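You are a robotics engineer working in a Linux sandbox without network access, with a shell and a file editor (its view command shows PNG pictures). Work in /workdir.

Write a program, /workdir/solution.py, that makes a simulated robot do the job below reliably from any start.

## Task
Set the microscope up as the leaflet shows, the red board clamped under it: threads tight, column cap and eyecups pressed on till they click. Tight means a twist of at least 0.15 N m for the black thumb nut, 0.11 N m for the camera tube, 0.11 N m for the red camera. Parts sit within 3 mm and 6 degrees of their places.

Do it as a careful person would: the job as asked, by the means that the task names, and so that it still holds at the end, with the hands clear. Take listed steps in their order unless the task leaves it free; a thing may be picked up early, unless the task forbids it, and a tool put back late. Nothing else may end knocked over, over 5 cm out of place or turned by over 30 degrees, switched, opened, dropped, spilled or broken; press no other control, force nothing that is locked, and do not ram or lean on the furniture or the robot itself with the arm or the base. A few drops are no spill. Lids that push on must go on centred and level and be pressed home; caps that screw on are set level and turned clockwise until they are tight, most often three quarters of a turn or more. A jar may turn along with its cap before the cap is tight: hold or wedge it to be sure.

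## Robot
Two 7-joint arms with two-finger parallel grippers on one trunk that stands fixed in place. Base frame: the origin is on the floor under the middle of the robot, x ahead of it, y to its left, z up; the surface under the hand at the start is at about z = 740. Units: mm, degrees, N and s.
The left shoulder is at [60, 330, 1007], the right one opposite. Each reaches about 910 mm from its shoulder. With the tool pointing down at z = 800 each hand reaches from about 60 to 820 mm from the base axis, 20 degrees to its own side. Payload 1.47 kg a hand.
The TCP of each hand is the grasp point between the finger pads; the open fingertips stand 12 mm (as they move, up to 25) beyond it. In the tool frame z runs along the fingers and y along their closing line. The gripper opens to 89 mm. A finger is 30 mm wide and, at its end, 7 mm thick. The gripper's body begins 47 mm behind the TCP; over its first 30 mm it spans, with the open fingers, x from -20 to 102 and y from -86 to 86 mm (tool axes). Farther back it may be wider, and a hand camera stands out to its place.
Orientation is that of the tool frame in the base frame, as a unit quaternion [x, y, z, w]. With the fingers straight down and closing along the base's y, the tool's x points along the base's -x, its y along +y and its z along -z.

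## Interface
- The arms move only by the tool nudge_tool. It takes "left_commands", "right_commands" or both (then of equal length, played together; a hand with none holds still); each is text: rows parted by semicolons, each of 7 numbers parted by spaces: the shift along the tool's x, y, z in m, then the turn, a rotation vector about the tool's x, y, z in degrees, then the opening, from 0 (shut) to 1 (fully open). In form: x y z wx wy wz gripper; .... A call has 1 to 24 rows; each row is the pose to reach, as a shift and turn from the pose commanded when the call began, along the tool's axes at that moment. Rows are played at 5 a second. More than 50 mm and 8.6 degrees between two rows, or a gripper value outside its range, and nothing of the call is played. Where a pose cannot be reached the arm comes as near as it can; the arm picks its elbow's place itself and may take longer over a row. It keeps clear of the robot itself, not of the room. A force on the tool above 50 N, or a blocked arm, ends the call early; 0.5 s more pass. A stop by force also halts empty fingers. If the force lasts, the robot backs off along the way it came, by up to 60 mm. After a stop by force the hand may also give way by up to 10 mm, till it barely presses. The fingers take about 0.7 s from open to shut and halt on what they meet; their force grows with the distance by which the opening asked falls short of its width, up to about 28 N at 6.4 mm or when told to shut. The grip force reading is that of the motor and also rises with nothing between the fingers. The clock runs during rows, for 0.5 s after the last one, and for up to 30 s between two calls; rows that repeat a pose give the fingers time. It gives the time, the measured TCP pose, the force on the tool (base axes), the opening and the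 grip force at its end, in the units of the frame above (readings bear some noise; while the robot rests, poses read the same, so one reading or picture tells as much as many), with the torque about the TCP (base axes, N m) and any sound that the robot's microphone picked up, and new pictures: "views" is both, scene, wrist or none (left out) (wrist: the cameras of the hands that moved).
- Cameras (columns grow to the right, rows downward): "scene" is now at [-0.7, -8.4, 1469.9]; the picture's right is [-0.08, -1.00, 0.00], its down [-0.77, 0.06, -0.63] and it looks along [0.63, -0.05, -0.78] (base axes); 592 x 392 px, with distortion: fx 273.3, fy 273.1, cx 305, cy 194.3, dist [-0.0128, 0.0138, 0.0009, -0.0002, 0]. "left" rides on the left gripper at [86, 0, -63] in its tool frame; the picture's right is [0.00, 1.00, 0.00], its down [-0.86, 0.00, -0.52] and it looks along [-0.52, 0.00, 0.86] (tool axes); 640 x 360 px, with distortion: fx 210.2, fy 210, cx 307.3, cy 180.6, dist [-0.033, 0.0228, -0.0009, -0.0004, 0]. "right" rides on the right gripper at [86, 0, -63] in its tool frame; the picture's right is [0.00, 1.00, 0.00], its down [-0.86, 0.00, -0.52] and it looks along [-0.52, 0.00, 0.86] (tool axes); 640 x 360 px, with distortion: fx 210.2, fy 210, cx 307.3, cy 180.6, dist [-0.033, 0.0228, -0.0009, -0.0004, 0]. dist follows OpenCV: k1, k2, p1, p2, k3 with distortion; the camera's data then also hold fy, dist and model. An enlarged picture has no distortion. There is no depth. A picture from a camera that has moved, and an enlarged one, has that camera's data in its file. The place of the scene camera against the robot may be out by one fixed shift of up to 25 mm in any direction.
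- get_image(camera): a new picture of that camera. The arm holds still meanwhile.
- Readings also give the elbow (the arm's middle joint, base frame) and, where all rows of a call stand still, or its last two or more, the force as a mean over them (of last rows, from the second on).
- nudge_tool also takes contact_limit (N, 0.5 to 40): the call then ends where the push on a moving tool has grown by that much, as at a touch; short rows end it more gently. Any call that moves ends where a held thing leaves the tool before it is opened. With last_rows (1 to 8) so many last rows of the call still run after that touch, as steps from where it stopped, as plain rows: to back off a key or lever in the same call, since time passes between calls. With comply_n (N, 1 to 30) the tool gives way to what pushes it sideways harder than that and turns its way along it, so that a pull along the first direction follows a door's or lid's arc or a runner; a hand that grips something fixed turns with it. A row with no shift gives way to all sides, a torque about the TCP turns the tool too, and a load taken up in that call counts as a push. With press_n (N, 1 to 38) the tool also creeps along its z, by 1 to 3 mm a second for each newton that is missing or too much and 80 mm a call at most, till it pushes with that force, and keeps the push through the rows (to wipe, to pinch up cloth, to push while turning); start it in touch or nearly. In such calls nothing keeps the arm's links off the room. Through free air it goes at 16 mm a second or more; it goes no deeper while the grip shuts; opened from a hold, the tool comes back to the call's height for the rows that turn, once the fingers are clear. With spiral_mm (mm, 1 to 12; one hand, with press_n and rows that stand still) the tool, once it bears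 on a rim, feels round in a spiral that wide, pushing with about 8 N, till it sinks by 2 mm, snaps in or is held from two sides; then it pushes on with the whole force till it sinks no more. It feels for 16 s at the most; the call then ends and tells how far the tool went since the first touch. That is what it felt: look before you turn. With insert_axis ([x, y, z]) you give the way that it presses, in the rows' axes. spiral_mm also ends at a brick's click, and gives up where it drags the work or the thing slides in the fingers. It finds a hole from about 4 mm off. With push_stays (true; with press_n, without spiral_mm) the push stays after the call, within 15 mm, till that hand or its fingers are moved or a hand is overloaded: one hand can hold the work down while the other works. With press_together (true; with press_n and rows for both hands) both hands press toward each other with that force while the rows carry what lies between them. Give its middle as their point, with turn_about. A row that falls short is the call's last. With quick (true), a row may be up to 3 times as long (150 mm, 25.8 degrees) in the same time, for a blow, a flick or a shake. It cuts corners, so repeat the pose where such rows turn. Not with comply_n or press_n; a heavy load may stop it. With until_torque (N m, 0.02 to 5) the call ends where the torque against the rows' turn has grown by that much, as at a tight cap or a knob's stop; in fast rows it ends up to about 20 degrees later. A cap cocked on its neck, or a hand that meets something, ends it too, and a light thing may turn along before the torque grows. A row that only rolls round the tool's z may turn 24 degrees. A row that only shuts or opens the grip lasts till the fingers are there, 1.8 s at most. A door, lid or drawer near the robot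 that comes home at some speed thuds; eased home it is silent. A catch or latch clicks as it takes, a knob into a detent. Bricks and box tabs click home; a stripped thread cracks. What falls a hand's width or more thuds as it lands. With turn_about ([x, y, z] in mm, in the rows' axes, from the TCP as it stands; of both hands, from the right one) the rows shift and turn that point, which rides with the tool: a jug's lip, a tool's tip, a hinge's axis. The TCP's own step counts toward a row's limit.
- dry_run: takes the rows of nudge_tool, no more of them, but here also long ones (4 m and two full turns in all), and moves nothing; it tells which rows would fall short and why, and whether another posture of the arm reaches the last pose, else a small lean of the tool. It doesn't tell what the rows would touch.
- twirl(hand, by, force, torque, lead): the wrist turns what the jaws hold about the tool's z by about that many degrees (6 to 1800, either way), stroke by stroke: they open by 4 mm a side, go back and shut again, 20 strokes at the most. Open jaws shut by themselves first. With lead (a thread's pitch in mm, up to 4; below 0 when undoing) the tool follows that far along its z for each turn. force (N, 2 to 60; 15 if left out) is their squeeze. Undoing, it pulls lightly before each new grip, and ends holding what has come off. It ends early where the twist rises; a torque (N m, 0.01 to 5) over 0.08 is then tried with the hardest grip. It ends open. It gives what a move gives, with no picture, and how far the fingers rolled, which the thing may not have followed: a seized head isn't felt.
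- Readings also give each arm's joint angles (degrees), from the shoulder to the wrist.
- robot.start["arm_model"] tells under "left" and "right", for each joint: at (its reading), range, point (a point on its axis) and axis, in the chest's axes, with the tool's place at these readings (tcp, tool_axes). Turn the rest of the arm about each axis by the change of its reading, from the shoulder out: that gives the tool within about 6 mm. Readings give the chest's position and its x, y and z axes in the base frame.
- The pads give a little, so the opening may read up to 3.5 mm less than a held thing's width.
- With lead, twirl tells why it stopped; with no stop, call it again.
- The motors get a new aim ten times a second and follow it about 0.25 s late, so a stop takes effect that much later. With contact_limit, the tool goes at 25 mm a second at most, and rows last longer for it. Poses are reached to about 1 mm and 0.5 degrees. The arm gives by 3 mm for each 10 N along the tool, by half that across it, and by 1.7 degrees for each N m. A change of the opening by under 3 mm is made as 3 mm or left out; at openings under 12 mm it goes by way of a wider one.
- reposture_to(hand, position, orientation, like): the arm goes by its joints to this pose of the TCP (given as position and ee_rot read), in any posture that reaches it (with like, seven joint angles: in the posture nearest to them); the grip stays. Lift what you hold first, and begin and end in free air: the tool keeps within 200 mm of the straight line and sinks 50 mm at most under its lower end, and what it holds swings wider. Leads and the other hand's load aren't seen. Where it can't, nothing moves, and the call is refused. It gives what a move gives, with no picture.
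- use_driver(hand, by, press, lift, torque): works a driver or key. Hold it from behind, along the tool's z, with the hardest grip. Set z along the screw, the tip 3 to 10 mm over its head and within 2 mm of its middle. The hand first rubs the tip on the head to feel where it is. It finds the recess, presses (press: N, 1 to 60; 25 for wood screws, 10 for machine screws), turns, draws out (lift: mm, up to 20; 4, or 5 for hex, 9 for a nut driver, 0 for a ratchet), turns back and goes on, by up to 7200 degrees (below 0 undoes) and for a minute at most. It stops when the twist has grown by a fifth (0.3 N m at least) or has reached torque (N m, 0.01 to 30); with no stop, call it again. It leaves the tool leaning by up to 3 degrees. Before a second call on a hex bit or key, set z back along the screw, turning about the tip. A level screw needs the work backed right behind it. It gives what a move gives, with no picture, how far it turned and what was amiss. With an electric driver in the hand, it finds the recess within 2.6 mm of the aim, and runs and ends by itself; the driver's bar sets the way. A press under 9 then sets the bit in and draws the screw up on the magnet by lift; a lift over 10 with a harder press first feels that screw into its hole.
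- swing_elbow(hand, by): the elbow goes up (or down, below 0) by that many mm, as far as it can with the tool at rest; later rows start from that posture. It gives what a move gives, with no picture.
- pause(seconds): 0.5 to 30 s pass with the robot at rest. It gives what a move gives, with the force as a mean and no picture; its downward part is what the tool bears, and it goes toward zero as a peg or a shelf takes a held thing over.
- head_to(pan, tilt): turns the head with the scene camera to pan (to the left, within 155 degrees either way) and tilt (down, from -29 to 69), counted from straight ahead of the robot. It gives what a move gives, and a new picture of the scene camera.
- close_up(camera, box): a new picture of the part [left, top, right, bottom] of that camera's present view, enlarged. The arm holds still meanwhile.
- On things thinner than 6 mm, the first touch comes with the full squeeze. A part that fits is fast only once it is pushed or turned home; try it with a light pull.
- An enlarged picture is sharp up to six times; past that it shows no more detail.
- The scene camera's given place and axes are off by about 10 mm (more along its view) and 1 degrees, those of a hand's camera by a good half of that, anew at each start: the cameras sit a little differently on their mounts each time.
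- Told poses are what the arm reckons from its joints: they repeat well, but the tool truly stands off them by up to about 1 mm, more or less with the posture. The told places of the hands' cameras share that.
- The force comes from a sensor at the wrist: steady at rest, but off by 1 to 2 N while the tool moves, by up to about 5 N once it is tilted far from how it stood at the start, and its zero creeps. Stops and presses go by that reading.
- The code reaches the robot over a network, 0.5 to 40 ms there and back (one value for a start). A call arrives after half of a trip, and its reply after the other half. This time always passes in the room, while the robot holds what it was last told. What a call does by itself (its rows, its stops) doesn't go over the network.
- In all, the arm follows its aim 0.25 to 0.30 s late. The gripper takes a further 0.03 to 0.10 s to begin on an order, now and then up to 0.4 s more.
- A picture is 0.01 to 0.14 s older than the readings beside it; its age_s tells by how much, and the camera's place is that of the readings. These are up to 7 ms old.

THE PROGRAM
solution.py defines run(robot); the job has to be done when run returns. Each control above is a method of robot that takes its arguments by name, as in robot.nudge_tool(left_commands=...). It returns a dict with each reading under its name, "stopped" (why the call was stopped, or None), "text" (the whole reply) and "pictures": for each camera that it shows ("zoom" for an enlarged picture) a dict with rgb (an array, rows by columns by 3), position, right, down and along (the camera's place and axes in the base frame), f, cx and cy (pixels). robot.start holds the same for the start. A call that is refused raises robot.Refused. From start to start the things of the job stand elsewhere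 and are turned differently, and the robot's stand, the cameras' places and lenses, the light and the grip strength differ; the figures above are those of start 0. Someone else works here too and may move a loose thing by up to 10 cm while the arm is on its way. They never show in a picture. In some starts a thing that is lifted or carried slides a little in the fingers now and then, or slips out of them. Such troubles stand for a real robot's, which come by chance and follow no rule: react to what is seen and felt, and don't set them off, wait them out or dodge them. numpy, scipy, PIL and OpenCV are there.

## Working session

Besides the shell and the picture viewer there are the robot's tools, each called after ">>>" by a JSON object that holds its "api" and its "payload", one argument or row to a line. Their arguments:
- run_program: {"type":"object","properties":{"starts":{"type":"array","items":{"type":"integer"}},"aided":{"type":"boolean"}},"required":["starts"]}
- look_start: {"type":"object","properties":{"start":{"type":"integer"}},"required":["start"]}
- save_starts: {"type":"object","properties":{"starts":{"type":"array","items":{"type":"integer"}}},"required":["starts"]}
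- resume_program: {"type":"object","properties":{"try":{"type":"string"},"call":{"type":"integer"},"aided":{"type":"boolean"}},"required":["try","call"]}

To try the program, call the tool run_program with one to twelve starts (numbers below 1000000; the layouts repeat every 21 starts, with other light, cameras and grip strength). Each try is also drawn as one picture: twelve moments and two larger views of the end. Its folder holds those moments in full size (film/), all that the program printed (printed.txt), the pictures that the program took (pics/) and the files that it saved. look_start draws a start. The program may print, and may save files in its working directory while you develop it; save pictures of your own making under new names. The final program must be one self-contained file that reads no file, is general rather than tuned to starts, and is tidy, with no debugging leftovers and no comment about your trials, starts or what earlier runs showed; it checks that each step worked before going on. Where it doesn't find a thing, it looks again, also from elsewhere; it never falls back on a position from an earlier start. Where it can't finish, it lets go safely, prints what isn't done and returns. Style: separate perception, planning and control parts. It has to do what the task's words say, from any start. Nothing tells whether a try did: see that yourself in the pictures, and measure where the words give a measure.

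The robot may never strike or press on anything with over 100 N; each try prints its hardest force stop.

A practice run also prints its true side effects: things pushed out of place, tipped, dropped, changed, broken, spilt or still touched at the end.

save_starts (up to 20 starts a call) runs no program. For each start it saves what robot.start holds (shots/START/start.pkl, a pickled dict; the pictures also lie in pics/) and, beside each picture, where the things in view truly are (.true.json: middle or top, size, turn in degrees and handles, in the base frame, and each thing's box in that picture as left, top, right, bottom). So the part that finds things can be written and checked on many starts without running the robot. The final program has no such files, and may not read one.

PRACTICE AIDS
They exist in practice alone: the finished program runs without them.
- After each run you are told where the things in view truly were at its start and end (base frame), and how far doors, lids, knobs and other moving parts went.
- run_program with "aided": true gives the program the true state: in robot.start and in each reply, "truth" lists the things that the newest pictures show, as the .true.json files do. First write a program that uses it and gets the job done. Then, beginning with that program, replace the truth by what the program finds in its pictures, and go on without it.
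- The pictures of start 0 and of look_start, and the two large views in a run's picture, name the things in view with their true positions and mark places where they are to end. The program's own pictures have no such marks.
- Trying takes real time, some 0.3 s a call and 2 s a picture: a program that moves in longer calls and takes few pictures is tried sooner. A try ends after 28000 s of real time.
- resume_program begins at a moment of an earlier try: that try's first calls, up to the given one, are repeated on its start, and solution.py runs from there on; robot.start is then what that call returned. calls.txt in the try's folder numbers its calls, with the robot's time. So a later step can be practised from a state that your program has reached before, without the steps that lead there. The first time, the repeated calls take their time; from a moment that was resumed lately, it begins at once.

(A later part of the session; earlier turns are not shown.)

View /tmp/m.png

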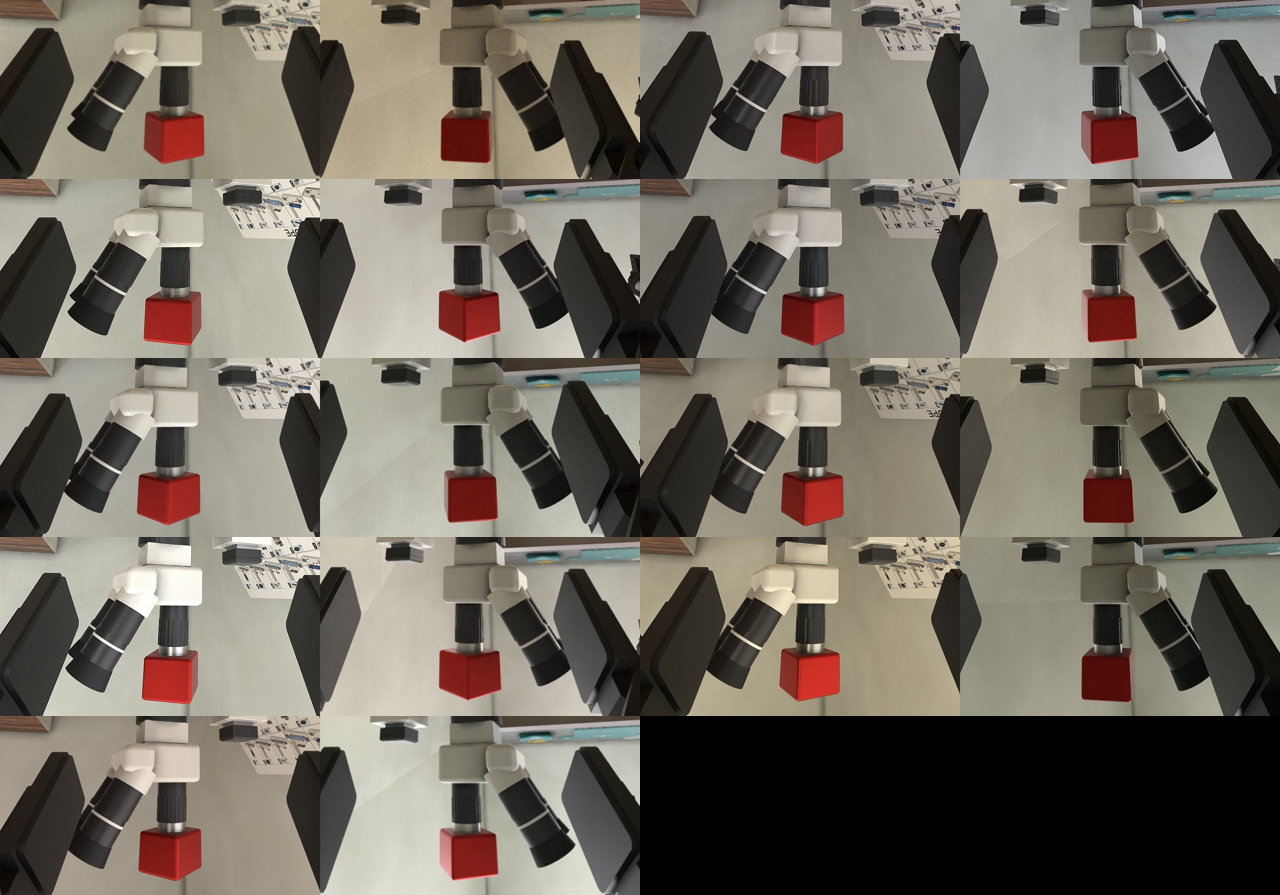

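```bash
cd /workdir; ls runs | tail -15; wc -l src/*.py; cat dev/lg.sh; cat dev/lc.sh; ls runs/029_start57
```

```text
028_start38
028_start39
028_start40
029_start42
029_start43
029_start45
029_start46
029_start47
029_start48
029_start49
029_start51
029_start52
029_start55
029_start57
029_start58
   293 src/10_geometry.py
   220 src/20_parts.py
   232 src/30_views.py
   400 src/40_search.py
   163 src/45_scene.py
   827 src/50_plan.py
   293 src/60_control.py
   358 src/70_job.py
  2786 total
#!/bin/bash
# lg.sh RUN [from-pattern] [to-pattern]
f=$( (ls -d /workdir/runs/$1 2>/dev/null || ls -d /workdir/runs/$1*) | head -1)/log.txt
sed -n "/${2:-== }/,/${3:-ZZZZ}/p" $f | grep -v '^ *File\|^    \|^Traceback' | cut -c1-${W:-300}
#!/bin/bash
# condensed log: drops free moves
W=${W:-230} ./lg.sh "$1" "$2" "$3" | grep -v "repos\|mounts\|survey [0-9]" | awk '/^  #/ && !/[{|]/ && !/ [lr]1 / {next} {print}' | sed "s/stops so far: [0-9]*, the hardest at [0-9]* N//; s/{'contact_limit': \([0-9]*\)}/c\1/; s/stopped in row \([0-9]*\) ([a-z]* hand):/row\1/; s/ nudge//; s/ shot / s/" | cut -c1-${W:-230}
calls.txt
film
film.png
log.txt
pics
printed.txt
rec.pkl
solution.py
```

```bash
cd /workdir; for s in 42 43 45 46 47 48 49 51 52 55 57 58; do echo "== $s"; grep -i -m6 "mount" runs/029_start$s/log.txt | cut -c1-220; done
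```

```text
== 42
 mounts ['(5.93 5.35 1.71 0.03 -0.21 0.52)', '(3.23 -4.68 -13.72 0.16 -0.13 0.10)']
 mounts ['(5.93 5.35 1.71 0.03 -0.21 0.52)', '(3.23 -4.68 -13.72 0.16 -0.13 0.10)']
== 43
 mounts ['(0.33 2.47 -1.05 0.55 0.47 -0.52)', '(0.64 -0.82 4.77 -1.11 0.23 0.21)']
 mounts ['(0.33 2.47 -1.05 0.55 0.47 -0.52)', '(0.64 -0.82 4.77 -1.11 0.23 0.21)']
 mounts ['(0.33 2.47 -1.05 0.55 0.47 -0.52)', '(0.64 -0.82 4.77 -1.11 0.23 0.21)']
 mounts ['(0.33 2.47 -1.05 0.55 0.47 -0.52)', '(0.64 -0.82 4.77 -1.11 0.23 0.21)']
== 45
 mounts ['(2.69 0.76 2.78 -0.20 0.27 -0.11)', '(1.55 -2.53 -4.20 0.29 -0.04 0.01)']
== 46
 mounts ['(-1.59 4.41 -2.28 0.45 0.19 -0.40)', '(-0.80 3.00 -4.86 -0.51 0.20 0.06)']
 mounts ['(-1.59 4.41 -2.28 0.45 0.19 -0.40)', '(-0.80 3.00 -4.86 -0.51 0.20 0.06)']
 mounts ['(-1.59 4.41 -2.28 0.45 0.19 -0.40)', '(-0.80 3.00 -4.86 -0.51 0.20 0.06)']
 mounts ['(-1.59 4.41 -2.28 0.45 0.19 -0.40)', '(-0.80 3.00 -4.86 -0.51 0.20 0.06)']
 mounts ['(-1.59 4.41 -2.28 0.45 0.19 -0.40)', '(-0.80 3.00 -4.86 -0.51 0.20 0.06)']
 mounts ['(-1.59 4.41 -2.28 0.45 0.19 -0.40)', '(-0.80 3.00 -4.86 -0.51 0.20 0.06)']
== 47
 mounts ['(1.60 -5.59 -5.54 0.35 0.75 -0.37)', '(-3.89 -2.98 -3.98 -0.38 0.28 -0.10)']
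 mounts ['(1.60 -5.59 -5.54 0.35 0.75 -0.37)', '(-3.89 -2.98 -3.98 -0.38 0.28 -0.10)']
 mounts ['(1.60 -5.59 -5.54 0.35 0.75 -0.37)', '(-3.89 -2.98 -3.98 -0.38 0.28 -0.10)']
 mounts ['(1.60 -5.59 -5.54 0.35 0.75 -0.37)', '(-3.89 -2.98 -3.98 -0.38 0.28 -0.10)']
 mounts ['(1.60 -5.59 -5.54 0.35 0.75 -0.37)', '(-3.89 -2.98 -3.98 -0.38 0.28 -0.10)']
 mounts ['(1.60 -5.59 -5.54 0.35 0.75 -0.37)', '(-3.89 -2.98 -3.98 -0.38 0.28 -0.10)']
== 48
 mounts ['(-3.42 0.06 -1.07 -0.25 0.50 0.23)', '(-5.59 1.67 -4.95 0.76 0.05 -0.01)']
 mounts ['(-3.42 0.06 -1.07 -0.25 0.50 0.23)', '(-5.59 1.67 -4.95 0.76 0.05 -0.01)']
 mounts ['(-3.42 0.06 -1.07 -0.25 0.50 0.23)', '(-5.59 1.67 -4.95 0.76 0.05 -0.01)']
 mounts ['(-3.42 0.06 -1.07 -0.25 0.50 0.23)', '(-5.59 1.67 -4.95 0.76 0.05 -0.01)']
== 49
 mounts ['(3.17 -0.82 -7.86 -0.31 0.46 0.02)', '(3.29 6.49 -3.26 0.20 0.39 -0.25)']
 mounts ['(3.17 -0.82 -7.86 -0.31 0.46 0.02)', '(3.29 6.49 -3.26 0.20 0.39 -0.25)']
== 51
 mounts ['(-3.59 -0.07 -0.99 0.21 0.26 -0.00)', '(-3.99 0.25 6.70 -0.27 0.49 -0.32)']
 mounts ['(-3.59 -0.07 -0.99 0.21 0.26 -0.00)', '(-3.99 0.25 6.70 -0.27 0.49 -0.32)']
 mounts ['(-3.59 -0.07 -0.99 0.21 0.26 -0.00)', '(-3.99 0.25 6.70 -0.27 0.49 -0.32)']
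 mounts ['(-3.59 -0.07 -0.99 0.21 0.26 -0.00)', '(-3.99 0.25 6.70 -0.27 0.49 -0.32)']
== 52
 mounts ['(2.07 0.49 -1.10 -0.00 -0.14 -0.34)', '(-0.14 0.90 -11.71 0.81 0.12 -0.47)']
 mounts ['(2.07 0.49 -1.10 -0.00 -0.14 -0.34)', '(-0.14 0.90 -11.71 0.81 0.12 -0.47)']
== 55
 mounts ['(-1.83 3.97 1.88 -0.03 0.30 -0.53)', '(5.16 1.69 3.28 0.62 -0.21 0.01)']
 mounts ['(-1.83 3.97 1.88 -0.03 0.30 -0.53)', '(5.16 1.69 3.28 0.62 -0.21 0.01)']
 mounts ['(-1.83 3.97 1.88 -0.03 0.30 -0.53)', '(5.16 1.69 3.28 0.62 -0.21 0.01)']
 mounts ['(-1.83 3.97 1.88 -0.03 0.30 -0.53)', '(5.16 1.69 3.28 0.62 -0.21 0.01)']
== 57
 mounts ['(2.15 0.34 11.98 -0.71 -0.26 -0.50)', '(0.70 8.08 -7.33 -0.42 0.22 0.12)']
 mounts ['(2.15 0.34 11.98 -0.71 -0.26 -0.50)', '(0.70 8.08 -7.33 -0.42 0.22 0.12)']
 mounts ['(2.15 0.34 11.98 -0.71 -0.26 -0.50)', '(0.70 8.08 -7.33 -0.42 0.22 0.12)']
 mounts ['(2.15 0.34 11.98 -0.71 -0.26 -0.50)', '(0.70 8.08 -7.33 -0.42 0.22 0.12)']
 mounts ['(2.15 0.34 11.98 -0.71 -0.26 -0.50)', '(0.70 8.08 -7.33 -0.42 0.22 0.12)']
 mounts ['(2.15 0.34 11.98 -0.71 -0.26 -0.50)', '(0.70 8.08 -7.33 -0.42 0.22 0.12)']
== 58
 mounts ['(-0.77 -0.21 -4.61 -0.07 0.49 0.17)', '(-3.67 3.38 -2.18 -0.09 -0.35 0.06)']
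 mounts ['(-0.77 -0.21 -4.61 -0.07 0.49 0.17)', '(-3.67 3.38 -2.18 -0.09 -0.35 0.06)']
```

```bash
cd /workdir; cat src/30_views.py src/45_scene.py
```

```text
# =====================================================================================
# Perception: pictures, and the fit of a shape's edges to them
# =====================================================================================

class Camera:
    """A hand's camera. Its offset (base axes) and its mount correct the place that it is told to have."""

    SIZE = np.array([640, 360])

    def __init__(self, picture, tool):
        self.focal, self.middle = picture['f'], np.array([picture['cx'], picture['cy']])
        self.offset = (tool @ HAND_CAMERA)[:3, 3] - picture['position']
        self.mount, self.table_colour = pose(), None

    def box_round(self, points):
        """The part of its picture that shows these points of the tool's frame."""
        local = carry(inverse(HAND_CAMERA @ self.mount), points)
        pixels = (self.middle + self.focal * local[:, :2] / np.maximum(local[:, 2:], 20)).clip(0, self.SIZE)
        half = np.clip((np.ptp(pixels, axis=0) / self.SIZE).max(), 1 / 6, 0.9) * self.SIZE / 2
        middle = ((pixels.min(axis=0) + pixels.max(axis=0)) / 2).clip(half, self.SIZE - half)
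        return [*(middle - half), *(middle + half)]


@lru_cache(maxsize=50)
def fingers_at(width):
    return Shape(finger_solids(width), 2.0)


class View:
    """An enlarged picture from a hand whose fingers, at this opening, cover a part of it."""

    def __init__(self, picture, camera, width):
        self.rgb, self.camera, self.mount = picture['rgb'], camera, camera.mount
        self.focal, self.middle = picture['f'], np.array([picture['cx'], picture['cy']])
        axes = np.array([picture['right'], picture['down'], picture['along']], float).T
        self.told = pose(picture['position'] + camera.offset, Rotation.from_matrix(axes).as_matrix())
        self.tool = self.told @ inverse(HAND_CAMERA)
        self.size, self.cover = np.array(self.rgb.shape[1::-1]), [Body(fingers_at(width), self.tool)]

    def uncovered(self):
        view = copy(self)
        view.cover = []
        return view

    @property
    def frame(self):
        return self.told @ self.mount

    @property
    def eye(self):
        return self.frame[:3, 3]

    def project(self, points):
        local = carry(inverse(self.frame), points)
        return self.middle + self.focal * local[..., :2] / np.maximum(local[..., 2:], 1.0)

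    def rays(self, pixels):
        local = np.c_[(pixels - self.middle) / self.focal, np.ones(len(pixels))]
        return local @ self.frame[:3, :3].T

    def holds(self, pixels, border=2):
        return np.all((pixels >= border) & (pixels <= self.size - 1 - border), axis=-1)

    def pixel_size(self, point):
        return carry(inverse(self.frame), point)[..., 2] / self.focal

    @cached_property
    def slopes(self):
        tone = cv2.GaussianBlur(np.sqrt(self.rgb.astype(np.float32) + 6), (0, 0), 0.9)
        red, green, blue = cv2.split(tone)
        tone = cv2.merge([(red + green + blue) / 3, 0.8 * (red - blue), 0.8 * (red - green)])
        return [cv2.Sobel(tone, cv2.CV_32F, dx, 1 - dx, scale=1 / 8) for dx in (1, 0)]

    def steps_across(self, pixels, normals, reach):
        """Offset and strength of the colour step at each pixel along each normal, and the rise in brightness."""
        offsets = np.arange(-reach - 1, reach + 2, dtype=np.float32)
        tangents = normals[:, ::-1] * (-1, 1)
        slopes = [0, 0]
        for side, axis in product((-1.5, 0, 1.5), (0, 1)):
            at = ((pixels + side * tangents)[:, None] + offsets[:, None] * normals[:, None]).astype(np.float32)
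            slopes[axis] += cv2.remap(self.slopes[axis], at, None, cv2.INTER_LINEAR) / 3
        rise, along = (slopes[0] * d[:, :1, None] + slopes[1] * d[:, 1:, None] for d in (normals, tangents))
        across, along = np.linalg.norm(rise, axis=2), np.linalg.norm(along, axis=2)
        before, here, after = across[:, :-2], across[:, 1:-1], across[:, 2:]
        strength = np.where((here >= before) & (here > after), here - 1.5 * along[:, 1:-1], 0).clip(min=0)
        exact = offsets[1:-1] + 0.5 * (before - after) / np.minimum(before - 2 * here + after, -1e-6)
        return exact, strength, rise[:, 1:-1, 0]


def visible_edges(body, view, others=()):
    """Indices, places, tangents and outward normals of the edge points in view, and which are contours."""
    rows = body.shape.edges
    point, first, second, radius = rows[:, :3], rows[:, 3:6], rows[:, 6:9], rows[:, 9]
    sight = unit(carry(inverse(body.frame), view.eye) - point)
    facing = np.array([np.sum(first * sight, axis=1), np.sum(second * sight, axis=1)])
    contour = facing[0] * facing[1] < 0
    crease = (facing.min(axis=0) > 0.15) & (radius < 1.6)
    mix = np.where(contour, np.abs(facing[::-1]), 1.0)
    out = unit(first * mix[0][:, None] + second * mix[1][:, None])
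    tangent = np.cross(first, second)
    local = point + radius[:, None] * out
    keep = np.flatnonzero((contour | crease) & (np.abs(np.sum(tangent * sight, axis=1)) < 0.93))
    keep = keep[view.holds(view.project(carry(body.frame, local[keep])), 4)]
    clear = local + 0.5 * out
    keep = keep[body.shape.distance(clear[keep]) > 0.02]
    for other in (body, *others, *view.cover):
        keep = keep[~other.hides(carry(body.frame, clear[keep]), view.eye)]
    return keep, local[keep], tangent[keep], out[keep], contour[keep]


class EdgeMatch:
    """The colour steps of one view that lie near a body's visible edges."""

    FAINT, CLEAR = 0.035, 0.25

    def __init__(self, body, view, reach, others=()):
        self.body, self.view = body, view
        self.index, self.local, tangents, outward, self.contour = visible_edges(body, view, others)
        self.scale = view.pixel_size(body.centre)
        if not len(self.local):
            return
        self.pixels, along, out = (view.project(carry(body.frame, self.local + 0.2 * way))
                                   for way in (0, tangents, outward))
        self.normals = unit(along - self.pixels)[:, ::-1] * (1, -1)
        self.normals[np.sum(self.normals * (out - self.pixels), axis=1) < 0] *= -1
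        offsets, strength, rise = view.steps_across(self.pixels, self.normals, int(np.clip(reach / self.scale, 3, 60)))
        dark = body.shape.edges[self.index, 10:] > 0
        strength[dark & np.where(self.contour[:, None], rise < -0.15, np.abs(rise) > 0.6)] = 0
        best = np.argsort(-strength, axis=1)[:, :5]
        self.offsets, strength = (np.take_along_axis(a, best, 1) for a in (offsets, strength))
        self.trust = np.clip((strength - self.FAINT) / (self.CLEAR - self.FAINT), 0, 1) ** 0.5

    def misfit(self, tolerance):
        """Offset (pixels) of the likeliest step from each edge point as it now projects, and its weight."""
        went = np.einsum('ij,ij->i', self.view.project(carry(self.body.frame, self.local)) - self.pixels, self.normals)
        offsets = self.offsets - went[:, None]
        weights = self.trust * np.exp(-0.5 * (offsets / max(tolerance / self.scale, 0.7)) ** 2)
        best = weights.argmax(axis=1)[:, None]
        return np.take_along_axis(offsets, best, 1)[:, 0], np.take_along_axis(weights, best, 1)[:, 0]

    def agreement(self, went, tolerance):
        """How many edge points would lie on steps, for each row of distances (pixels) that they might go."""
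        misses = (self.offsets - went[..., None]).astype(np.float32) / np.float32(max(tolerance / self.scale, 0.7))
        return (self.trust * np.exp(-0.5 * misses ** 2)).max(axis=2).sum(axis=1)

    def leverage(self, frame):
        """Pixels that each edge point moves for a unit twist of the body about the frame."""
        camera = self.view.frame
        points = carry(self.body.frame, self.local)
        seen = carry(inverse(camera), points)
        lean = -np.einsum('ij,ij->i', self.normals, seen[:, :2]) / seen[:, 2]
        pull = np.c_[self.normals, lean] * self.view.focal / seen[:, 2:] @ camera[:3, :3].T @ frame[:3, :3]
        return np.c_[pull, np.radians(np.cross(carry(inverse(frame), points), pull))]


COARSE_TO_FINE = ((6.0, 2.5), (3.0, 1.2), (1.6, 0.6), (1.0, 0.3))


class Unknown:
    """A frame that a fit may change: it is expected to stay within a spread (mm, degrees) about a pivot."""

    def __init__(self, spread, pivot):
        self.weight, self.pivot, self.went = 1 / np.square(spread), pivot, np.zeros(6)


class FreeBody(Unknown):
    def __init__(self, bodies, spread, pivot=None):
        super().__init__(spread, pose(bodies[0].centre) if pivot is None else pivot)
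        self.bodies = bodies

    def leverage(self, match):
        return match.leverage(self.pivot) * (match.body in self.bodies)

    def move(self, twist):
        for body in self.bodies:
            body.frame = self.pivot @ frame_of(twist) @ inverse(self.pivot) @ body.frame
        self.pivot = moved(self.pivot, self.pivot[:3, :3] @ twist[:3])


class FreeMount(Unknown):
    def __init__(self, mount):
        super().__init__((5, 5, 5, 0.4, 0.4, 0.4), mount)
        self.went = twist_of(mount)

    def leverage(self, match):
        return -match.leverage(match.view.frame) * (match.view.mount is self.pivot)

    def move(self, twist):
        self.pivot[:] = self.pivot @ frame_of(twist)


def edge_matches(sightings, reach, others):
    shown = list({body: None for body, _ in sightings}) + list(others)
    matches = [EdgeMatch(body, view, reach, [other for other in shown if other is not body]) for body, view in sightings]
    return [match for match in matches if len(match.local)]


def fit_edges(sightings, unknowns, others=(), stages=COARSE_TO_FINE):
    """Changes the unknowns till the edges of each (body, view) lie on colour steps; gives the share that do."""
    weight = np.concatenate([unknown.weight for unknown in unknowns])
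    support = []
    for reach, tolerance in stages:
        matches = edge_matches(sightings, reach, others)
        for _ in range(3):
            normal, support = np.diag(weight), []
            pull = -weight * np.concatenate([unknown.went for unknown in unknowns])
            for match in matches:
                offsets, trust = match.misfit(tolerance)
                leverage = np.hstack([unknown.leverage(match) for unknown in unknowns])
                weighted = leverage.T * trust / (4 * max(tolerance / match.scale, 1) ** 2)
                normal, pull = normal + weighted @ leverage, pull + weighted @ offsets
                support += list(trust)
            for unknown, twist in zip(unknowns, np.linalg.solve(normal, pull).reshape(-1, 6)):
                unknown.move(twist)
                unknown.went += twist
    return np.sum(support) / max(len(support), 20)


def scout_edges(bodies, views, spread, others, pivot=None):
    """Like fit_edges for bodies that move as one, but first tries many places, so as not to take a wrong edge."""
    sightings, free = list(product(bodies, views)), FreeBody(bodies, spread, pivot)
    matches, chance = edge_matches(sightings, 3 * max(spread[:3]), others), np.random.default_rng(0)
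    best = np.zeros((1, 6))
    for share, tolerance, count in ((1, 1.0, 700), (0.35, 0.7, 14), (0.15, 0.5, 10), (0.07, 0.35, 6)):
        tries = np.r_[best, best.repeat(count, axis=0) + chance.normal(size=(len(best) * count, 6)) * share * spread]
        score = sum(match.agreement(tries @ free.leverage(match).T, tolerance) for match in matches)
        best = tries[np.argsort(-(score + 1) * (1 - 0.01 * np.square(tries) @ free.weight))[:30]]
    free.move(best[0])
    free.went += best[0]
    return fit_edges(sightings, [free], others, COARSE_TO_FINE[2:] + COARSE_TO_FINE[3:])


# =====================================================================================
# Perception: what is known of the table, kept up to date by close looks
# =====================================================================================

FIXTURES = [kind for kind in KINDS.values() if not kind.loose]


class Scene:
    def __init__(self):
        self.things, self.placed, self.sighted, self.outline = [], {}, set(), None

    def others(self, *things):
        return [thing for thing in self.things if thing not in things]

    def loose(self, kind):
        return [thing for thing in self.things if thing.kind is kind and thing not in self.placed.values()]

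    def evidence(self, views, explained):
        evidence = [Evidence(view, self.outline) for view in views]
        for item, body in product(evidence, explained):
            item.explain(body)
        return evidence

    def find_fixtures(self, views, finger_views):
        """Finds the table and what stands fixed on it, and with their help how the cameras sit."""
        cameras = {view.camera for view in views}
        for camera in cameras:
            camera.table_colour = table_colour_of([view for view in views if view.camera is camera])
            calibrate_mount([view for view in finger_views if view.camera is camera])
        self.outline = table_outline(self.evidence(views, ()))
        evidence = self.evidence(views, ())
        self.things = [guess.thing for guess in find_things(FIXTURES, evidence, self.outline)]
        for leaflet in self.loose(KINDS['leaflet']):
            slid = [Guess(Thing(leaflet.kind, leaflet.frame @ shift(y=slide))) for slide in range(-96, 97, 12)]
            leaflet.frame = best_of(slid, self.evidence(views, self.others(leaflet)), self.others(leaflet)).thing.frame
        self.placed = {thing.kind.name: thing for thing in self.things if thing.kind.name == 'base'}
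        flat = [thing for thing in self.things if thing.kind.name != 'leaflet']
        sightings = [(thing, view) for thing in flat for view in views_of(thing, evidence, len(views))]
        sightings += [(view.cover[0], view.uncovered()) for view in finger_views]
        unknowns = [FreeMount(camera.mount) for camera in cameras]
        unknowns += [FreeBody([thing], (8, 8, 0.5, 0.1, 0.1, 3)) for thing in flat]
        fit_edges(sightings, unknowns, stages=COARSE_TO_FINE + COARSE_TO_FINE[-1:])

    def find_loose(self, kinds, views):
        """Keeps the loose things that are still where they were and seeks the rest; tells whether all are sure."""
        fixed = [thing for thing in self.things if not thing.kind.loose or thing in self.placed.values()]
        evidence, missing, kept, unsure = self.evidence(views, fixed), list(kinds), [], []
        for thing in self.others(*fixed):
            guess = best_of([Guess(Thing(thing.kind, thing.frame))], evidence, self.others(thing))
            still = thing.kind.apart(thing.frame, guess.thing.frame)[0] < 4
            if still and guess.support * guess.poise > Guess.SURE and guess.share > 0.1 and thing.kind in missing:
                kept.append(thing)
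                missing.remove(thing.kind)
            else:
                unsure.append(replace(guess, thing=thing))
        for item, thing in product(evidence, kept):
            item.explain(thing)
        found = find_things(missing, evidence, self.outline, fixed + kept)
        for guess in found:
            self.settle(guess.thing, guess.thing.centre + Z)
        elsewhere = [old for old in unsure if all(
            new.thing.kind is not old.thing.kind or old.thing.kind.apart(old.thing.frame, new.thing.frame)[0] > 12
            for new in found)]
        ranked = [(guess.support, guess.thing) for guess in found]
        ranked += [(max(old.support * old.poise, Guess.SURE * (old.thing in self.sighted)), old.thing) for old in elsewhere]
        doubts = 0
        for support, thing in sorted(ranked, key=lambda item: -item[0]):
            if thing.kind in missing:
                missing.remove(thing.kind)
                kept.append(thing)
                doubts += support < Guess.SURE
        self.things = fixed + kept
        return not missing and not doubts

    def settle(self, thing, eye):
        """Takes a thing that is seen nearly in a stable attitude, or nearly on a top, to be so; gives its slack."""
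        slack = np.array([1.5, 1.5, 1.5, 2, 2, 2.0])
        if thing.kind.unrest(thing.frame) < 3:
            thing.frame, slack[3:5] = thing.kind.levelled(thing.frame), 0.01
        corners = carry(thing.frame, thing.shape.hull)
        foot = corners[corners[:, 2] < corners[:, 2].min() + 0.3].mean(axis=0)
        fixtures = [other for other in self.things if not other.kind.loose]
        tops = [top for top in TOPS if all(other.distance([[*foot[:2], top + 4]])[0] > -1.5 for other in fixtures)]
        rise = min((top - corners[:, 2].min() for top in tops), key=abs, default=np.inf)
        if -3.5 < rise < 6:
            sight = unit(eye - thing.centre)
            thing.frame, slack[2] = moved(thing.frame, sight * rise / max(sight[2], 0.5)), 0.05
        return slack

    def refit(self, thing, views):
        """Fits a lying thing to close views; tells whether it is there."""
        def scouted(frame, spread):
            trial = Thing(kind, frame)
            return Guess(trial, support=scout_edges([trial], views, np.array(spread), others)).weigh(evidence).prop(others)

        def worth(guess):
            return guess.support * guess.poise

        def credit(guess):
            return max(guess.support - 0.15, 0) * guess.poise * len(visible_edges(guess.thing, views[-1], others)[0])

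        kind, others = thing.kind, self.others(thing)
        evidence = self.evidence(views, others)
        frames = [thing.frame, kind.levelled(thing.frame)][:1 + (kind.unrest(thing.frame) > 1.5)]
        guess = max((scouted(frame, (2.5, 2.5, 1.5, 1.5, 1.5, 3)) for frame in frames), key=worth)
        if worth(guess) < Guess.CLEAR:
            rivals = variants(kind, thing.frame, evidence, True)
            best_of(rivals, evidence, others)
            guess = max([guess, *(rival for rival in rivals if worth(rival) > 1.15 * worth(guess))], key=worth)
        if thing not in self.sighted or worth(guess) < Guess.CLEAR:
            rivals = [scouted(frame, (2.5, 2.5, 2.5, 6, 6, 3)) for frame in lookalikes(guess.thing, views[-1].eye)]
            guess = max([guess, *(rival for rival in rivals if credit(rival) > 1.1 * credit(guess))], key=credit)
        if guess.support < (Guess.FAIR if guess.share > 0.02 else Guess.SURE if thing in self.sighted else Guess.CLEAR):
            return False
        thing.frame = kind.righted(guess.thing.frame)
        heed_mark(thing, evidence)
        heed_hollow(thing, views[-1], others)
        scout_edges([thing], views[-1:], self.settle(thing, views[-1].eye), others)
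        self.sighted.add(thing)
        return True

    def refit_held(self, thing, view):
        """Fits a thing between the pads, where it can only have turned or slid, far only downward; tells if it is seen."""
        tool, others, expected, best = view.tool, self.others(thing), thing.frame, 0.0
        down = unit(tool[:3, 1] * tool[2, 1] - Z)
        stages = [(1, 0), (2.5, 0), (1, 2), *((2, slide) for slide in range(8, 29, 5))]
        for scale, slide in stages[:2 if thing.kind.soft else None]:
            trial = Thing(thing.kind, moved(expected, slide * down))
            if slide == 2:
                evidence = self.evidence([view], others)
                trial.frame = climb(trial.shape, trial.frame, evidence, (4, 0, 4, 0, 8, 0), axes=tool[:3, :3])
            spread = np.array([2 * scale, 0.3, scale, 0.3, 2 * scale, 0.3])
            support = scout_edges([trial], [view], spread, others, tool)
            if support > max(1.25 * best, Guess.CLEAR if slide else Guess.LIKELY):
                best, thing.frame = support, trial.frame
            if best > Guess.CLEAR:
                break
        return best > 0

    def refit_stand(self, views):
        """Fits what has been set up so far, as a whole; tells whether it is there."""
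        stand = list(self.placed.values())
        base = stand[0].frame
        upright = shift(*base[:2, 3], TABLE) @ turn(Z, heading(base[:3, 0])) @ inverse(base)
        expected, best = [upright @ thing.frame for thing in stand], 0.0
        for scale in (1, 3, 8):
            trials = [Thing(thing.kind, frame) for thing, frame in zip(stand, expected)]
            spread = np.array([2 * scale, 2 * scale, 0.1, 0.02, 0.02, 0.7 * scale])
            support = scout_edges(trials, views, spread, self.others(*stand))
            if support > max(1.2 * best, Guess.LIKELY):
                best = support
                for thing, trial in zip(stand, trials):
                    thing.frame = trial.frame
            if best > Guess.SURE:
                break
        return best > 0

    def refit_placed(self, things, views, play):
        """Fits a thing on the microscope, with those that it bears, within its play (mm; across, along its z)."""
        spread = np.array([play[0], play[0], play[1], 1.2 * play[0], 1.2 * play[0], 1.5 * play[0]])
        return scout_edges(things, views, spread, self.others(*things), things[0].frame @ pose(things[0].shape.centre))
```

```bash
cd /workdir; head -60 runs/029_start57/log.txt | cut -c1-260; cat runs/029_start57/printed.txt | cut -c1-200 | head -30
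```

```text
  #1 t2 nudge l9 p(299.6 479.8 1059.5) F(-0.1 -0.5 -0.6) T(0.07 -0.02 0.00) w88.9 g0  
  #2 t7 repos l1 p(299.2 479.7 1060.5) F(0.3 -0.3 -0.2) T(0.05 0.05 0.00) w88.9 g0  
  #3 t10 nudge r10 p(300.4 -478.8 1059.6) F(0.1 0.1 0.1) T(-0.02 0.02 0.00) w88.9 g0  
  #4 t15 repos r1 p(300.6 -479.2 1060.0) F(-0.1 0.1 0.1) T(-0.03 -0.01 0.00) w88.9 g0  
  #5 t17 nudge l9 p(516.7 510.9 1048.7) F(0.2 -0.3 -0.1) T(0.04 0.04 0.00) w88.9 g0  
  #9 t19 nudge l6 p(516.6 299.8 1048.6) F(0.1 -0.1 -0.2) T(0.00 0.02 0.00) w88.9 g0  
  #11 t22 nudge l6 p(516.1 91.9 1049.3) F(0.0 -0.4 -0.2) T(0.05 0.01 0.00) w88.9 g0  
  #13 t24 nudge l5 p(685.0 88.0 1051.2) F(-0.3 -0.7 -0.5) T(0.10 -0.05 0.01) w88.9 g0  
  #15 t26 nudge l6 p(685.6 300.4 1050.0) F(-0.1 -0.3 -0.3) T(0.04 -0.02 0.00) w88.9 g0  
  #17 t29 nudge l6 p(685.2 509.1 1050.1) F(-0.2 -0.6 0.1) T(0.10 -0.02 0.01) w88.9 g0  
  #19 t32 nudge l11 p(300.4 479.1 1059.7) F(0.0 -0.3 -0.4) T(0.04 0.00 -0.01) w88.9 g0  
  #20 t33 repos l1 p(300.3 480.3 1059.6) F(0.0 0.0 0.0) T(0.03 0.00 -0.02) w88.9 g0  
  #21 t36 nudge r9 p(514.9 -560.0 1049.3) F(0.0 0.1 0.0) T(-0.02 0.00 -0.01) w88.9 g0  
  #25 t39 nudge r6 p(515.4 -340.4 1050.8) F(-0.1 -0.1 0.2) T(0.01 -0.02 -0.01) w88.9 g0  
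  #27 t41 nudge r6 p(516.2 -120.4 1050.0) F(-0.1 0.0 -0.1) T(0.00 -0.04 0.00) w88.9 g0  
  #29 t42 nudge r5 p(684.5 -119.7 1050.0) F(-0.5 -0.1 -0.2) T(0.03 -0.08 0.00) w88.9 g0  
  #31 t44 nudge r6 p(684.5 -338.9 1049.6) F(-0.4 0.5 0.3) T(-0.07 -0.06 -0.01) w88.9 g0  
  #33 t47 nudge r6 p(685.9 -559.4 1050.6) F(0.0 -0.2 0.1) T(0.03 -0.02 -0.01) w88.9 g0  
  #35 t51 nudge r11 p(300.1 -479.2 1060.0) F(-0.1 -0.3 0.2) T(0.04 -0.01 0.00) w88.9 g0  
  #36 t51 repos r1 p(300.2 -480.3 1059.9) F(0.2 0.1 0.2) T(0.00 0.04 0.01) w88.9 g0  
 survey 264s True 24 leaflet(945 -335 870) t0; tray(514 -344 749) t0; rest(637 355 749) t0; nest(539 189 751) t0; board(533 -245 755) t0; nut(509 -561 747) t0; sleeve(883 6 795) t0; nut(473 68 747) t0; holder(666 -244 758) t0; clamp(547 -324 758) t3; tube(655 
 mounts ['(2.15 0.34 11.98 -0.71 -0.26 -0.50)', '(0.70 8.08 -7.33 -0.42 0.22 0.12)']
== holder  call 36  real 346s
 plan 8.2s holder right w52 g7/1.0 (665,-243,740 l8 r97 o66)>(600,-41,758 l7 r121 o59)
  #37 t84 nudge r12 p(662.0 -212.1 906.3) F(0.7 -0.2 0.1) T(0.02 0.10 -0.01) w88.9 g0  
 refit holder True (668.9 -239.8 757.5) tilt 0.0 d (3.4 4.0 -0.0) a0.5 q(0.74 0.49) shot 12
  #39 t86 nudge r3 p(667.4 -220.8 830.6) F(0.2 -0.2 0.0) T(0.02 0.03 0.00) w66.0 g0  
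 refit holder True (669.5 -240.5 757.5) tilt 0.0 d (0.6 -0.6 -0.0) a0.1 q(0.57 0.45) shot 13
  #41 t87 nudge r1 p(668.4 -223.8 802.6) F(0.4 -0.4 0.7) T(0.08 0.07 -0.01) w66.0 g0  
  #42 t90 nudge r12 p(668.0 -231.0 765.8) F(0.0 -0.2 -0.1) T(0.03 0.00 0.01) w66.0 g0 {'contact_limit': 6} 
  #43 t92 nudge r1 p(668.4 -231.1 766.0) F(-0.2 -0.3 0.6) T(0.04 0.15 0.01) w52.0 g28  
  #44 t94 nudge r9 p(668.4 -230.1 806.3) F(0.1 -0.3 -2.6) T(0.07 0.04 0.00) w52.0 g28 {'contact_limit': 18} 
  #45 t97 nudge r12 p(601.9 -30.8 815.6) F(0.1 -0.4 -2.9) T(0.09 0.02 0.00) w52.0 g27  
 held True (-3.8 0.1 1.5 -0.0 0.7 0.0) q(0.67) shot 14
 stand True base (604.5 -36.8 739.8 0.0 0.0 -0.5) q(0.58) shot 16
  #48 t99 nudge r5 p(604.4 -23.8 796.2) F(0.0 -0.4 -2.8) T(0.08 0.01 0.00) w52.0 g28 {'contact_limit': 8} 
  #49 t102 nudge r12 p(605.4 -22.8 791.6) F(0.1 -0.6 -1.1) T(0.12 0.03 0.00) w52.0 g28 {'contact_limit': 5} stopped in row 8 (right hand): TOUCH
 lower left 4.8
  #50 t102 nudge r1 p(605.5 -23.2 791.4) F(-0.1 0.4 -0.8) T(0.15 -0.02 0.02) w52.0 g27  
  #51 t111 nudge r3 p(601.5 -28.4 785.7) F(0.8 0.8 -1.7) T(0.00 0.05 -0.15) w52.5 g28 {'press_n': 10, 'spiral_mm': 4} the right tool went since the first touch: [-4.2, -5.4, -5.6] | stopped in row 3 (right hand): it sank and bears again, or is held from two si
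 insert False (-3.0 -5.0 -1.1)
  #52 t112 nudge r4 p(601.6 -29.2 817.2) F(0.3 -0.5 -2.9) T(0.08 0.05 0.00) w52.5 g28  
 held True (0.2 0.1 -0.4 0.1 0.1 0.5) q(0.66) shot 17
 stand True base (604.4 -36.7 739.8 -0.0 0.0 -0.4) q(0.54) shot 19
  #55 t114 nudge r5 p(604.1 -23.2 796.3) F(0.0 -0.2 -2.9) T(0.05 0.00 0.00) w52.0 g28 {'contact_limit': 8} 
  #56 t116 nudge r12 p(604.6 -23.0 790.7) F(0.2 -0.3 -1.5) T(0.07 -0.01 -0.01) w52.0 g28 {'contact_limit': 5} stopped in row 8 (right hand): TOUCH
 lower left 4.2
  #57 t117 nudge r1 p(604.7 -23.0 790.7) F(0.0 0.0 -2.1) T(0.07 0.03 0.00) w52.0 g28  
  #58 t125 nudge r3 p(602.0 -28.6 785.0) F(0.2 0.2 -0.8) T(-0.05 0.06 0.02) w52.0 g28 {'press_n': 10, 'spiral_mm': 4} the right tool went since the first touch: [-3.2, -5.9, -4.9] | stopped in row 3 (right hand): it sank and bears again, or is held from two si
 insert False (-2.4 -5.1 -1.5)
  #59 t126 nudge r4 p(601.5 -28.3 816.5) F(0.2 -0.2 -2.7) T(0.06 0.03 -0.01) w52.0 g28  
 held True (-0.1 0.0 -0.4 0.0 0.9 -0.6) q(0.65) shot 20
 stand True base (604.2 -36.8 739.9 0.0 0.0 -0.5) q(0.55) shot 22
  #62 t128 nudge r5 p(603.7 -23.8 796.4) F(0.3 -0.5 -2.3) T(0.11 0.05 -0.01) w52.0 g28 {'contact_limit': 8} 
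  #63 t130 nudge r12 p(604.6 -23.3 790.4) F(0.1 -0.2 -1.4) T(0.14 0.08 -0.01) w52.0 g28 {'contact_limit': 5} stopped in row 8 (right hand): TOUCH
 lower left 4.4
  #64 t131 nudge r1 p(605.0 -23.6 790.5) F(0.1 -0.1 -2.0) T(0.09 0.09 -0.01) w52.0 g28  
  #65 t140 nudge r3 p(601.9 -28.7 784.8) F(0.3 0.3 -1.8) T(0.07 0.01 0.02) w52.0 g28 {'press_n': 10, 'spiral_mm': 4} the right tool went since the first touch: [-3.3, -5.3, -5.5] | stopped in row 3 (right hand): it sank and bears again, or is held from two sid
 insert False (-2.2 -5.2 -1.2)
  #66 t142 nudge r4 p(601.4 -28.5 815.3) F(0.2 -0.4 -2.8) T(0.07 0.02 -0.02) w52.0 g28  
66 holder: it does not go in
148 board: it does not sit in its place
204 board: it does not sit in its place
241 board: it is not found, or no hand can take it
273 board: it is not where it was
309 board: it is not found, or no hand can take it
343 board: it is not found, or no hand can take it
375 board: it is not where it was
411 board: it is not found, or no hand can take it
411 Stopped: it is not found, or no hand can take it.
411 Not done: board; left clamp; right clamp; left nut; right nut; sleeve; arm; cap; zoom; head; left eyepiece; right eyepiece; left eyecup; right eyecup; tube; camera; left lamp; right lamp
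411 calls 411 placed 1 real 1238s
```

```bash
cd /workdir; grep -n "def calibrate_mount" -A32 src/*.py | cut -d- -f3- | cut -c1-170; grep -n "def survey" -B2 -A45 src/70_job.py | cut -c1-170; cat dev/sh.py
```

```text
src/40_search.py:377:def calibrate_mount(views):
    """Sets the mount of the views so that the fingers appear where they are; gives the share of edges that agree."""
    mount, told, fingers = views[0].mount, views[0].told, views[0].cover[0]
    views = [view.uncovered() for view in views]
    shifts = np.array(list(product(np.arange(-13, 13.5), np.arange(-13, 13.5), np.arange(-20, 21, 1.5))), np.float32)
    mount[:], contrast = pose(), np.zeros(len(shifts))
    for view in views:
        dark = cv2.GaussianBlur(Evidence(view).fit('dark'), (0, 0), 1.5)
        _, points, _, outward, _ = visible_edges(fingers, view)
        points, outward = carry(fingers.frame, points), outward @ fingers.frame[:3, :3].T
        free = ~fingers.hides(view.eye + 3 * (points + 0.6 * outward - view.eye), view.eye)
        for side in SIDES:
            local = carry(inverse(told), (points - 0.8 * side * outward)[free]).astype(np.float32) - shifts[:, None]
            pixels = (view.middle + view.focal * local[..., :2] / local[..., 2:]) / Evidence.SHRINK
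            contrast += side * cv2.remap(dark, pixels.astype(np.float32), None, cv2.INTER_LINEAR,
                                         borderMode=cv2.BORDER_REPLICATE).sum(axis=1)
    tries = []
    for depth, first in product((0, -1.5, 1.5, -3, 3), (0, 1)):
        level = np.flatnonzero(shifts[:, 2] == np.clip(shifts[contrast.argmax(), 2] + depth, -20, 19))
        mount[:] = pose(shifts[level[contrast[level].argmax()]])
        stages = ((2.0, 0.8), (1.2, 0.4), (0.8, 0.2), (0.6, 0.1))[first:]
        tries.append((fit_edges([(fingers, view) for view in views], [FreeMount(mount)], (), stages), mount.copy()))
    support, mount[:] = max(tries, key=lambda item: item[0])
    return support
28-            hand.unwind()
29-
30:    def survey_views(self, boxes=()):
31-        """Pictures of the whole table, each time from other places, and of the boxes in each hand's first view."""
32-        views, extras = [], []
33-        for hand in self.hands.values():
34-            hand.opening = WIDEST
35-            for index, frame in enumerate(self.planner.survey_frames(hand.limb, self.surveys)):
36-                with suppress(Trouble):
37-                    hand.travel(frame, self.scene.things)
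38-                extras += [hand.view(box) for box in boxes if index == 0]
39-                views.append(hand.view(SURVEY_BOX))
40-            self.go_home(hand)
41-        self.surveys += 1
42-        return views, extras
43-
44-    def wanted(self):
45-        return [KINDS[step.kind] for step in self.planner.open_steps()]
46-
47-    def first_survey(self):
48-        for hand in self.hands.values():
49-            self.go_home(hand)
50-        views = []
51-        for _ in SURVEY_PATTERNS:
52-            more, finger_views = self.survey_views(() if self.scene.placed else FINGER_BOXES)
53-            views += more
54-            if not self.scene.placed:
55-                self.scene.find_fixtures(views, finger_views)
56-            if self.scene.placed and (self.scene.find_loose(self.wanted(), views) or self.surveys > 1):
57-                return
58-        raise Trouble('the base is not found')
59-
60-    def look_at(self, thing, limbs, shunned=None):
61-        """A close view of the thing from a place of its own, as a list that is empty if there is no such place."""
62-        limb, frame = self.planner.viewpoint(thing, limbs, shunned)
63-        if limb is None:
64-            return []
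65-        hand = self.hands[limb.name]
66-        hand.opening = WIDEST
67-        hand.travel(frame, self.scene.things)
68-        return [hand.view_of(surroundings(thing, 15))]
69-
70-    def inspect(self, step):
71-        """Looks closely at the things for a step that have been seen only from afar."""
72-        for thing in set(self.planner.things_for(step)) - self.scene.sighted:
73-            views = self.look_at(thing, self.planner.limbs)
74-            if views and not self.scene.refit(thing, views):
75-                self.scene.things.remove(thing)
"""sh.py RUN shot... [raw] [gN] : overlays of logged fits"""
from lib import *
from PIL import Image
def rundir(r): return '/workdir/runs/'+r if glob.glob('/workdir/runs/'+r) else sorted(glob.glob('/workdir/runs/%s*'%r))[0]
def rec(r): return pickle.load(open(rundir(r)+'/rec.pkl','rb'))
def zooms(r): return sorted(glob.glob(rundir(r)+'/pics/*_zoom.png'),key=lambda f:int(f.split('/')[-1].split('_')[0]))
def view_of_shot(r,R,s):
    Zs=zooms(r); n=sum(x[0]=='close_up' for x in R['replies'])
    p=dict(s['meta'][0]); p['rgb']=np.array(Image.open(Zs[len(Zs)-n+s['index']]).convert('RGB'))
    c=Camera(p,pose()); c.offset=np.zeros(3); c.mount[:]=s['mount']; return View(p,c,s['meta'][1])
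if __name__=='__main__':
    r=sys.argv[1]; R=rec(r); ims=[]; g=1.3
    if 'rp' in sys.argv: R['shots']=pickle.load(open('/tmp/shots.pkl','rb'))
    for a in sys.argv[2:]:
        if a[0]=='g': g=float(a[1:])
    for a in sys.argv[2:]:
        if not a[0].isdigit(): continue
        s=R['shots'][int(a.rstrip('r'))]; v=view_of_shot(r,R,s); T=[Thing(KINDS[n],f) for n,f in s['things']]; O=[Thing(KINDS[n],f) for n,f in s['others']]
        im=overlay(v,[] if a[-1]=='r' else T,others=O,gain=g); cv2.putText(im,'%s %s #%d'%(a,s['tag'],s['n']),(4,14),0,.5,(255,255,0),1); ims.append(im)
    mont(ims,min(len(ims),3 if len(ims)!=4 else 2))
```

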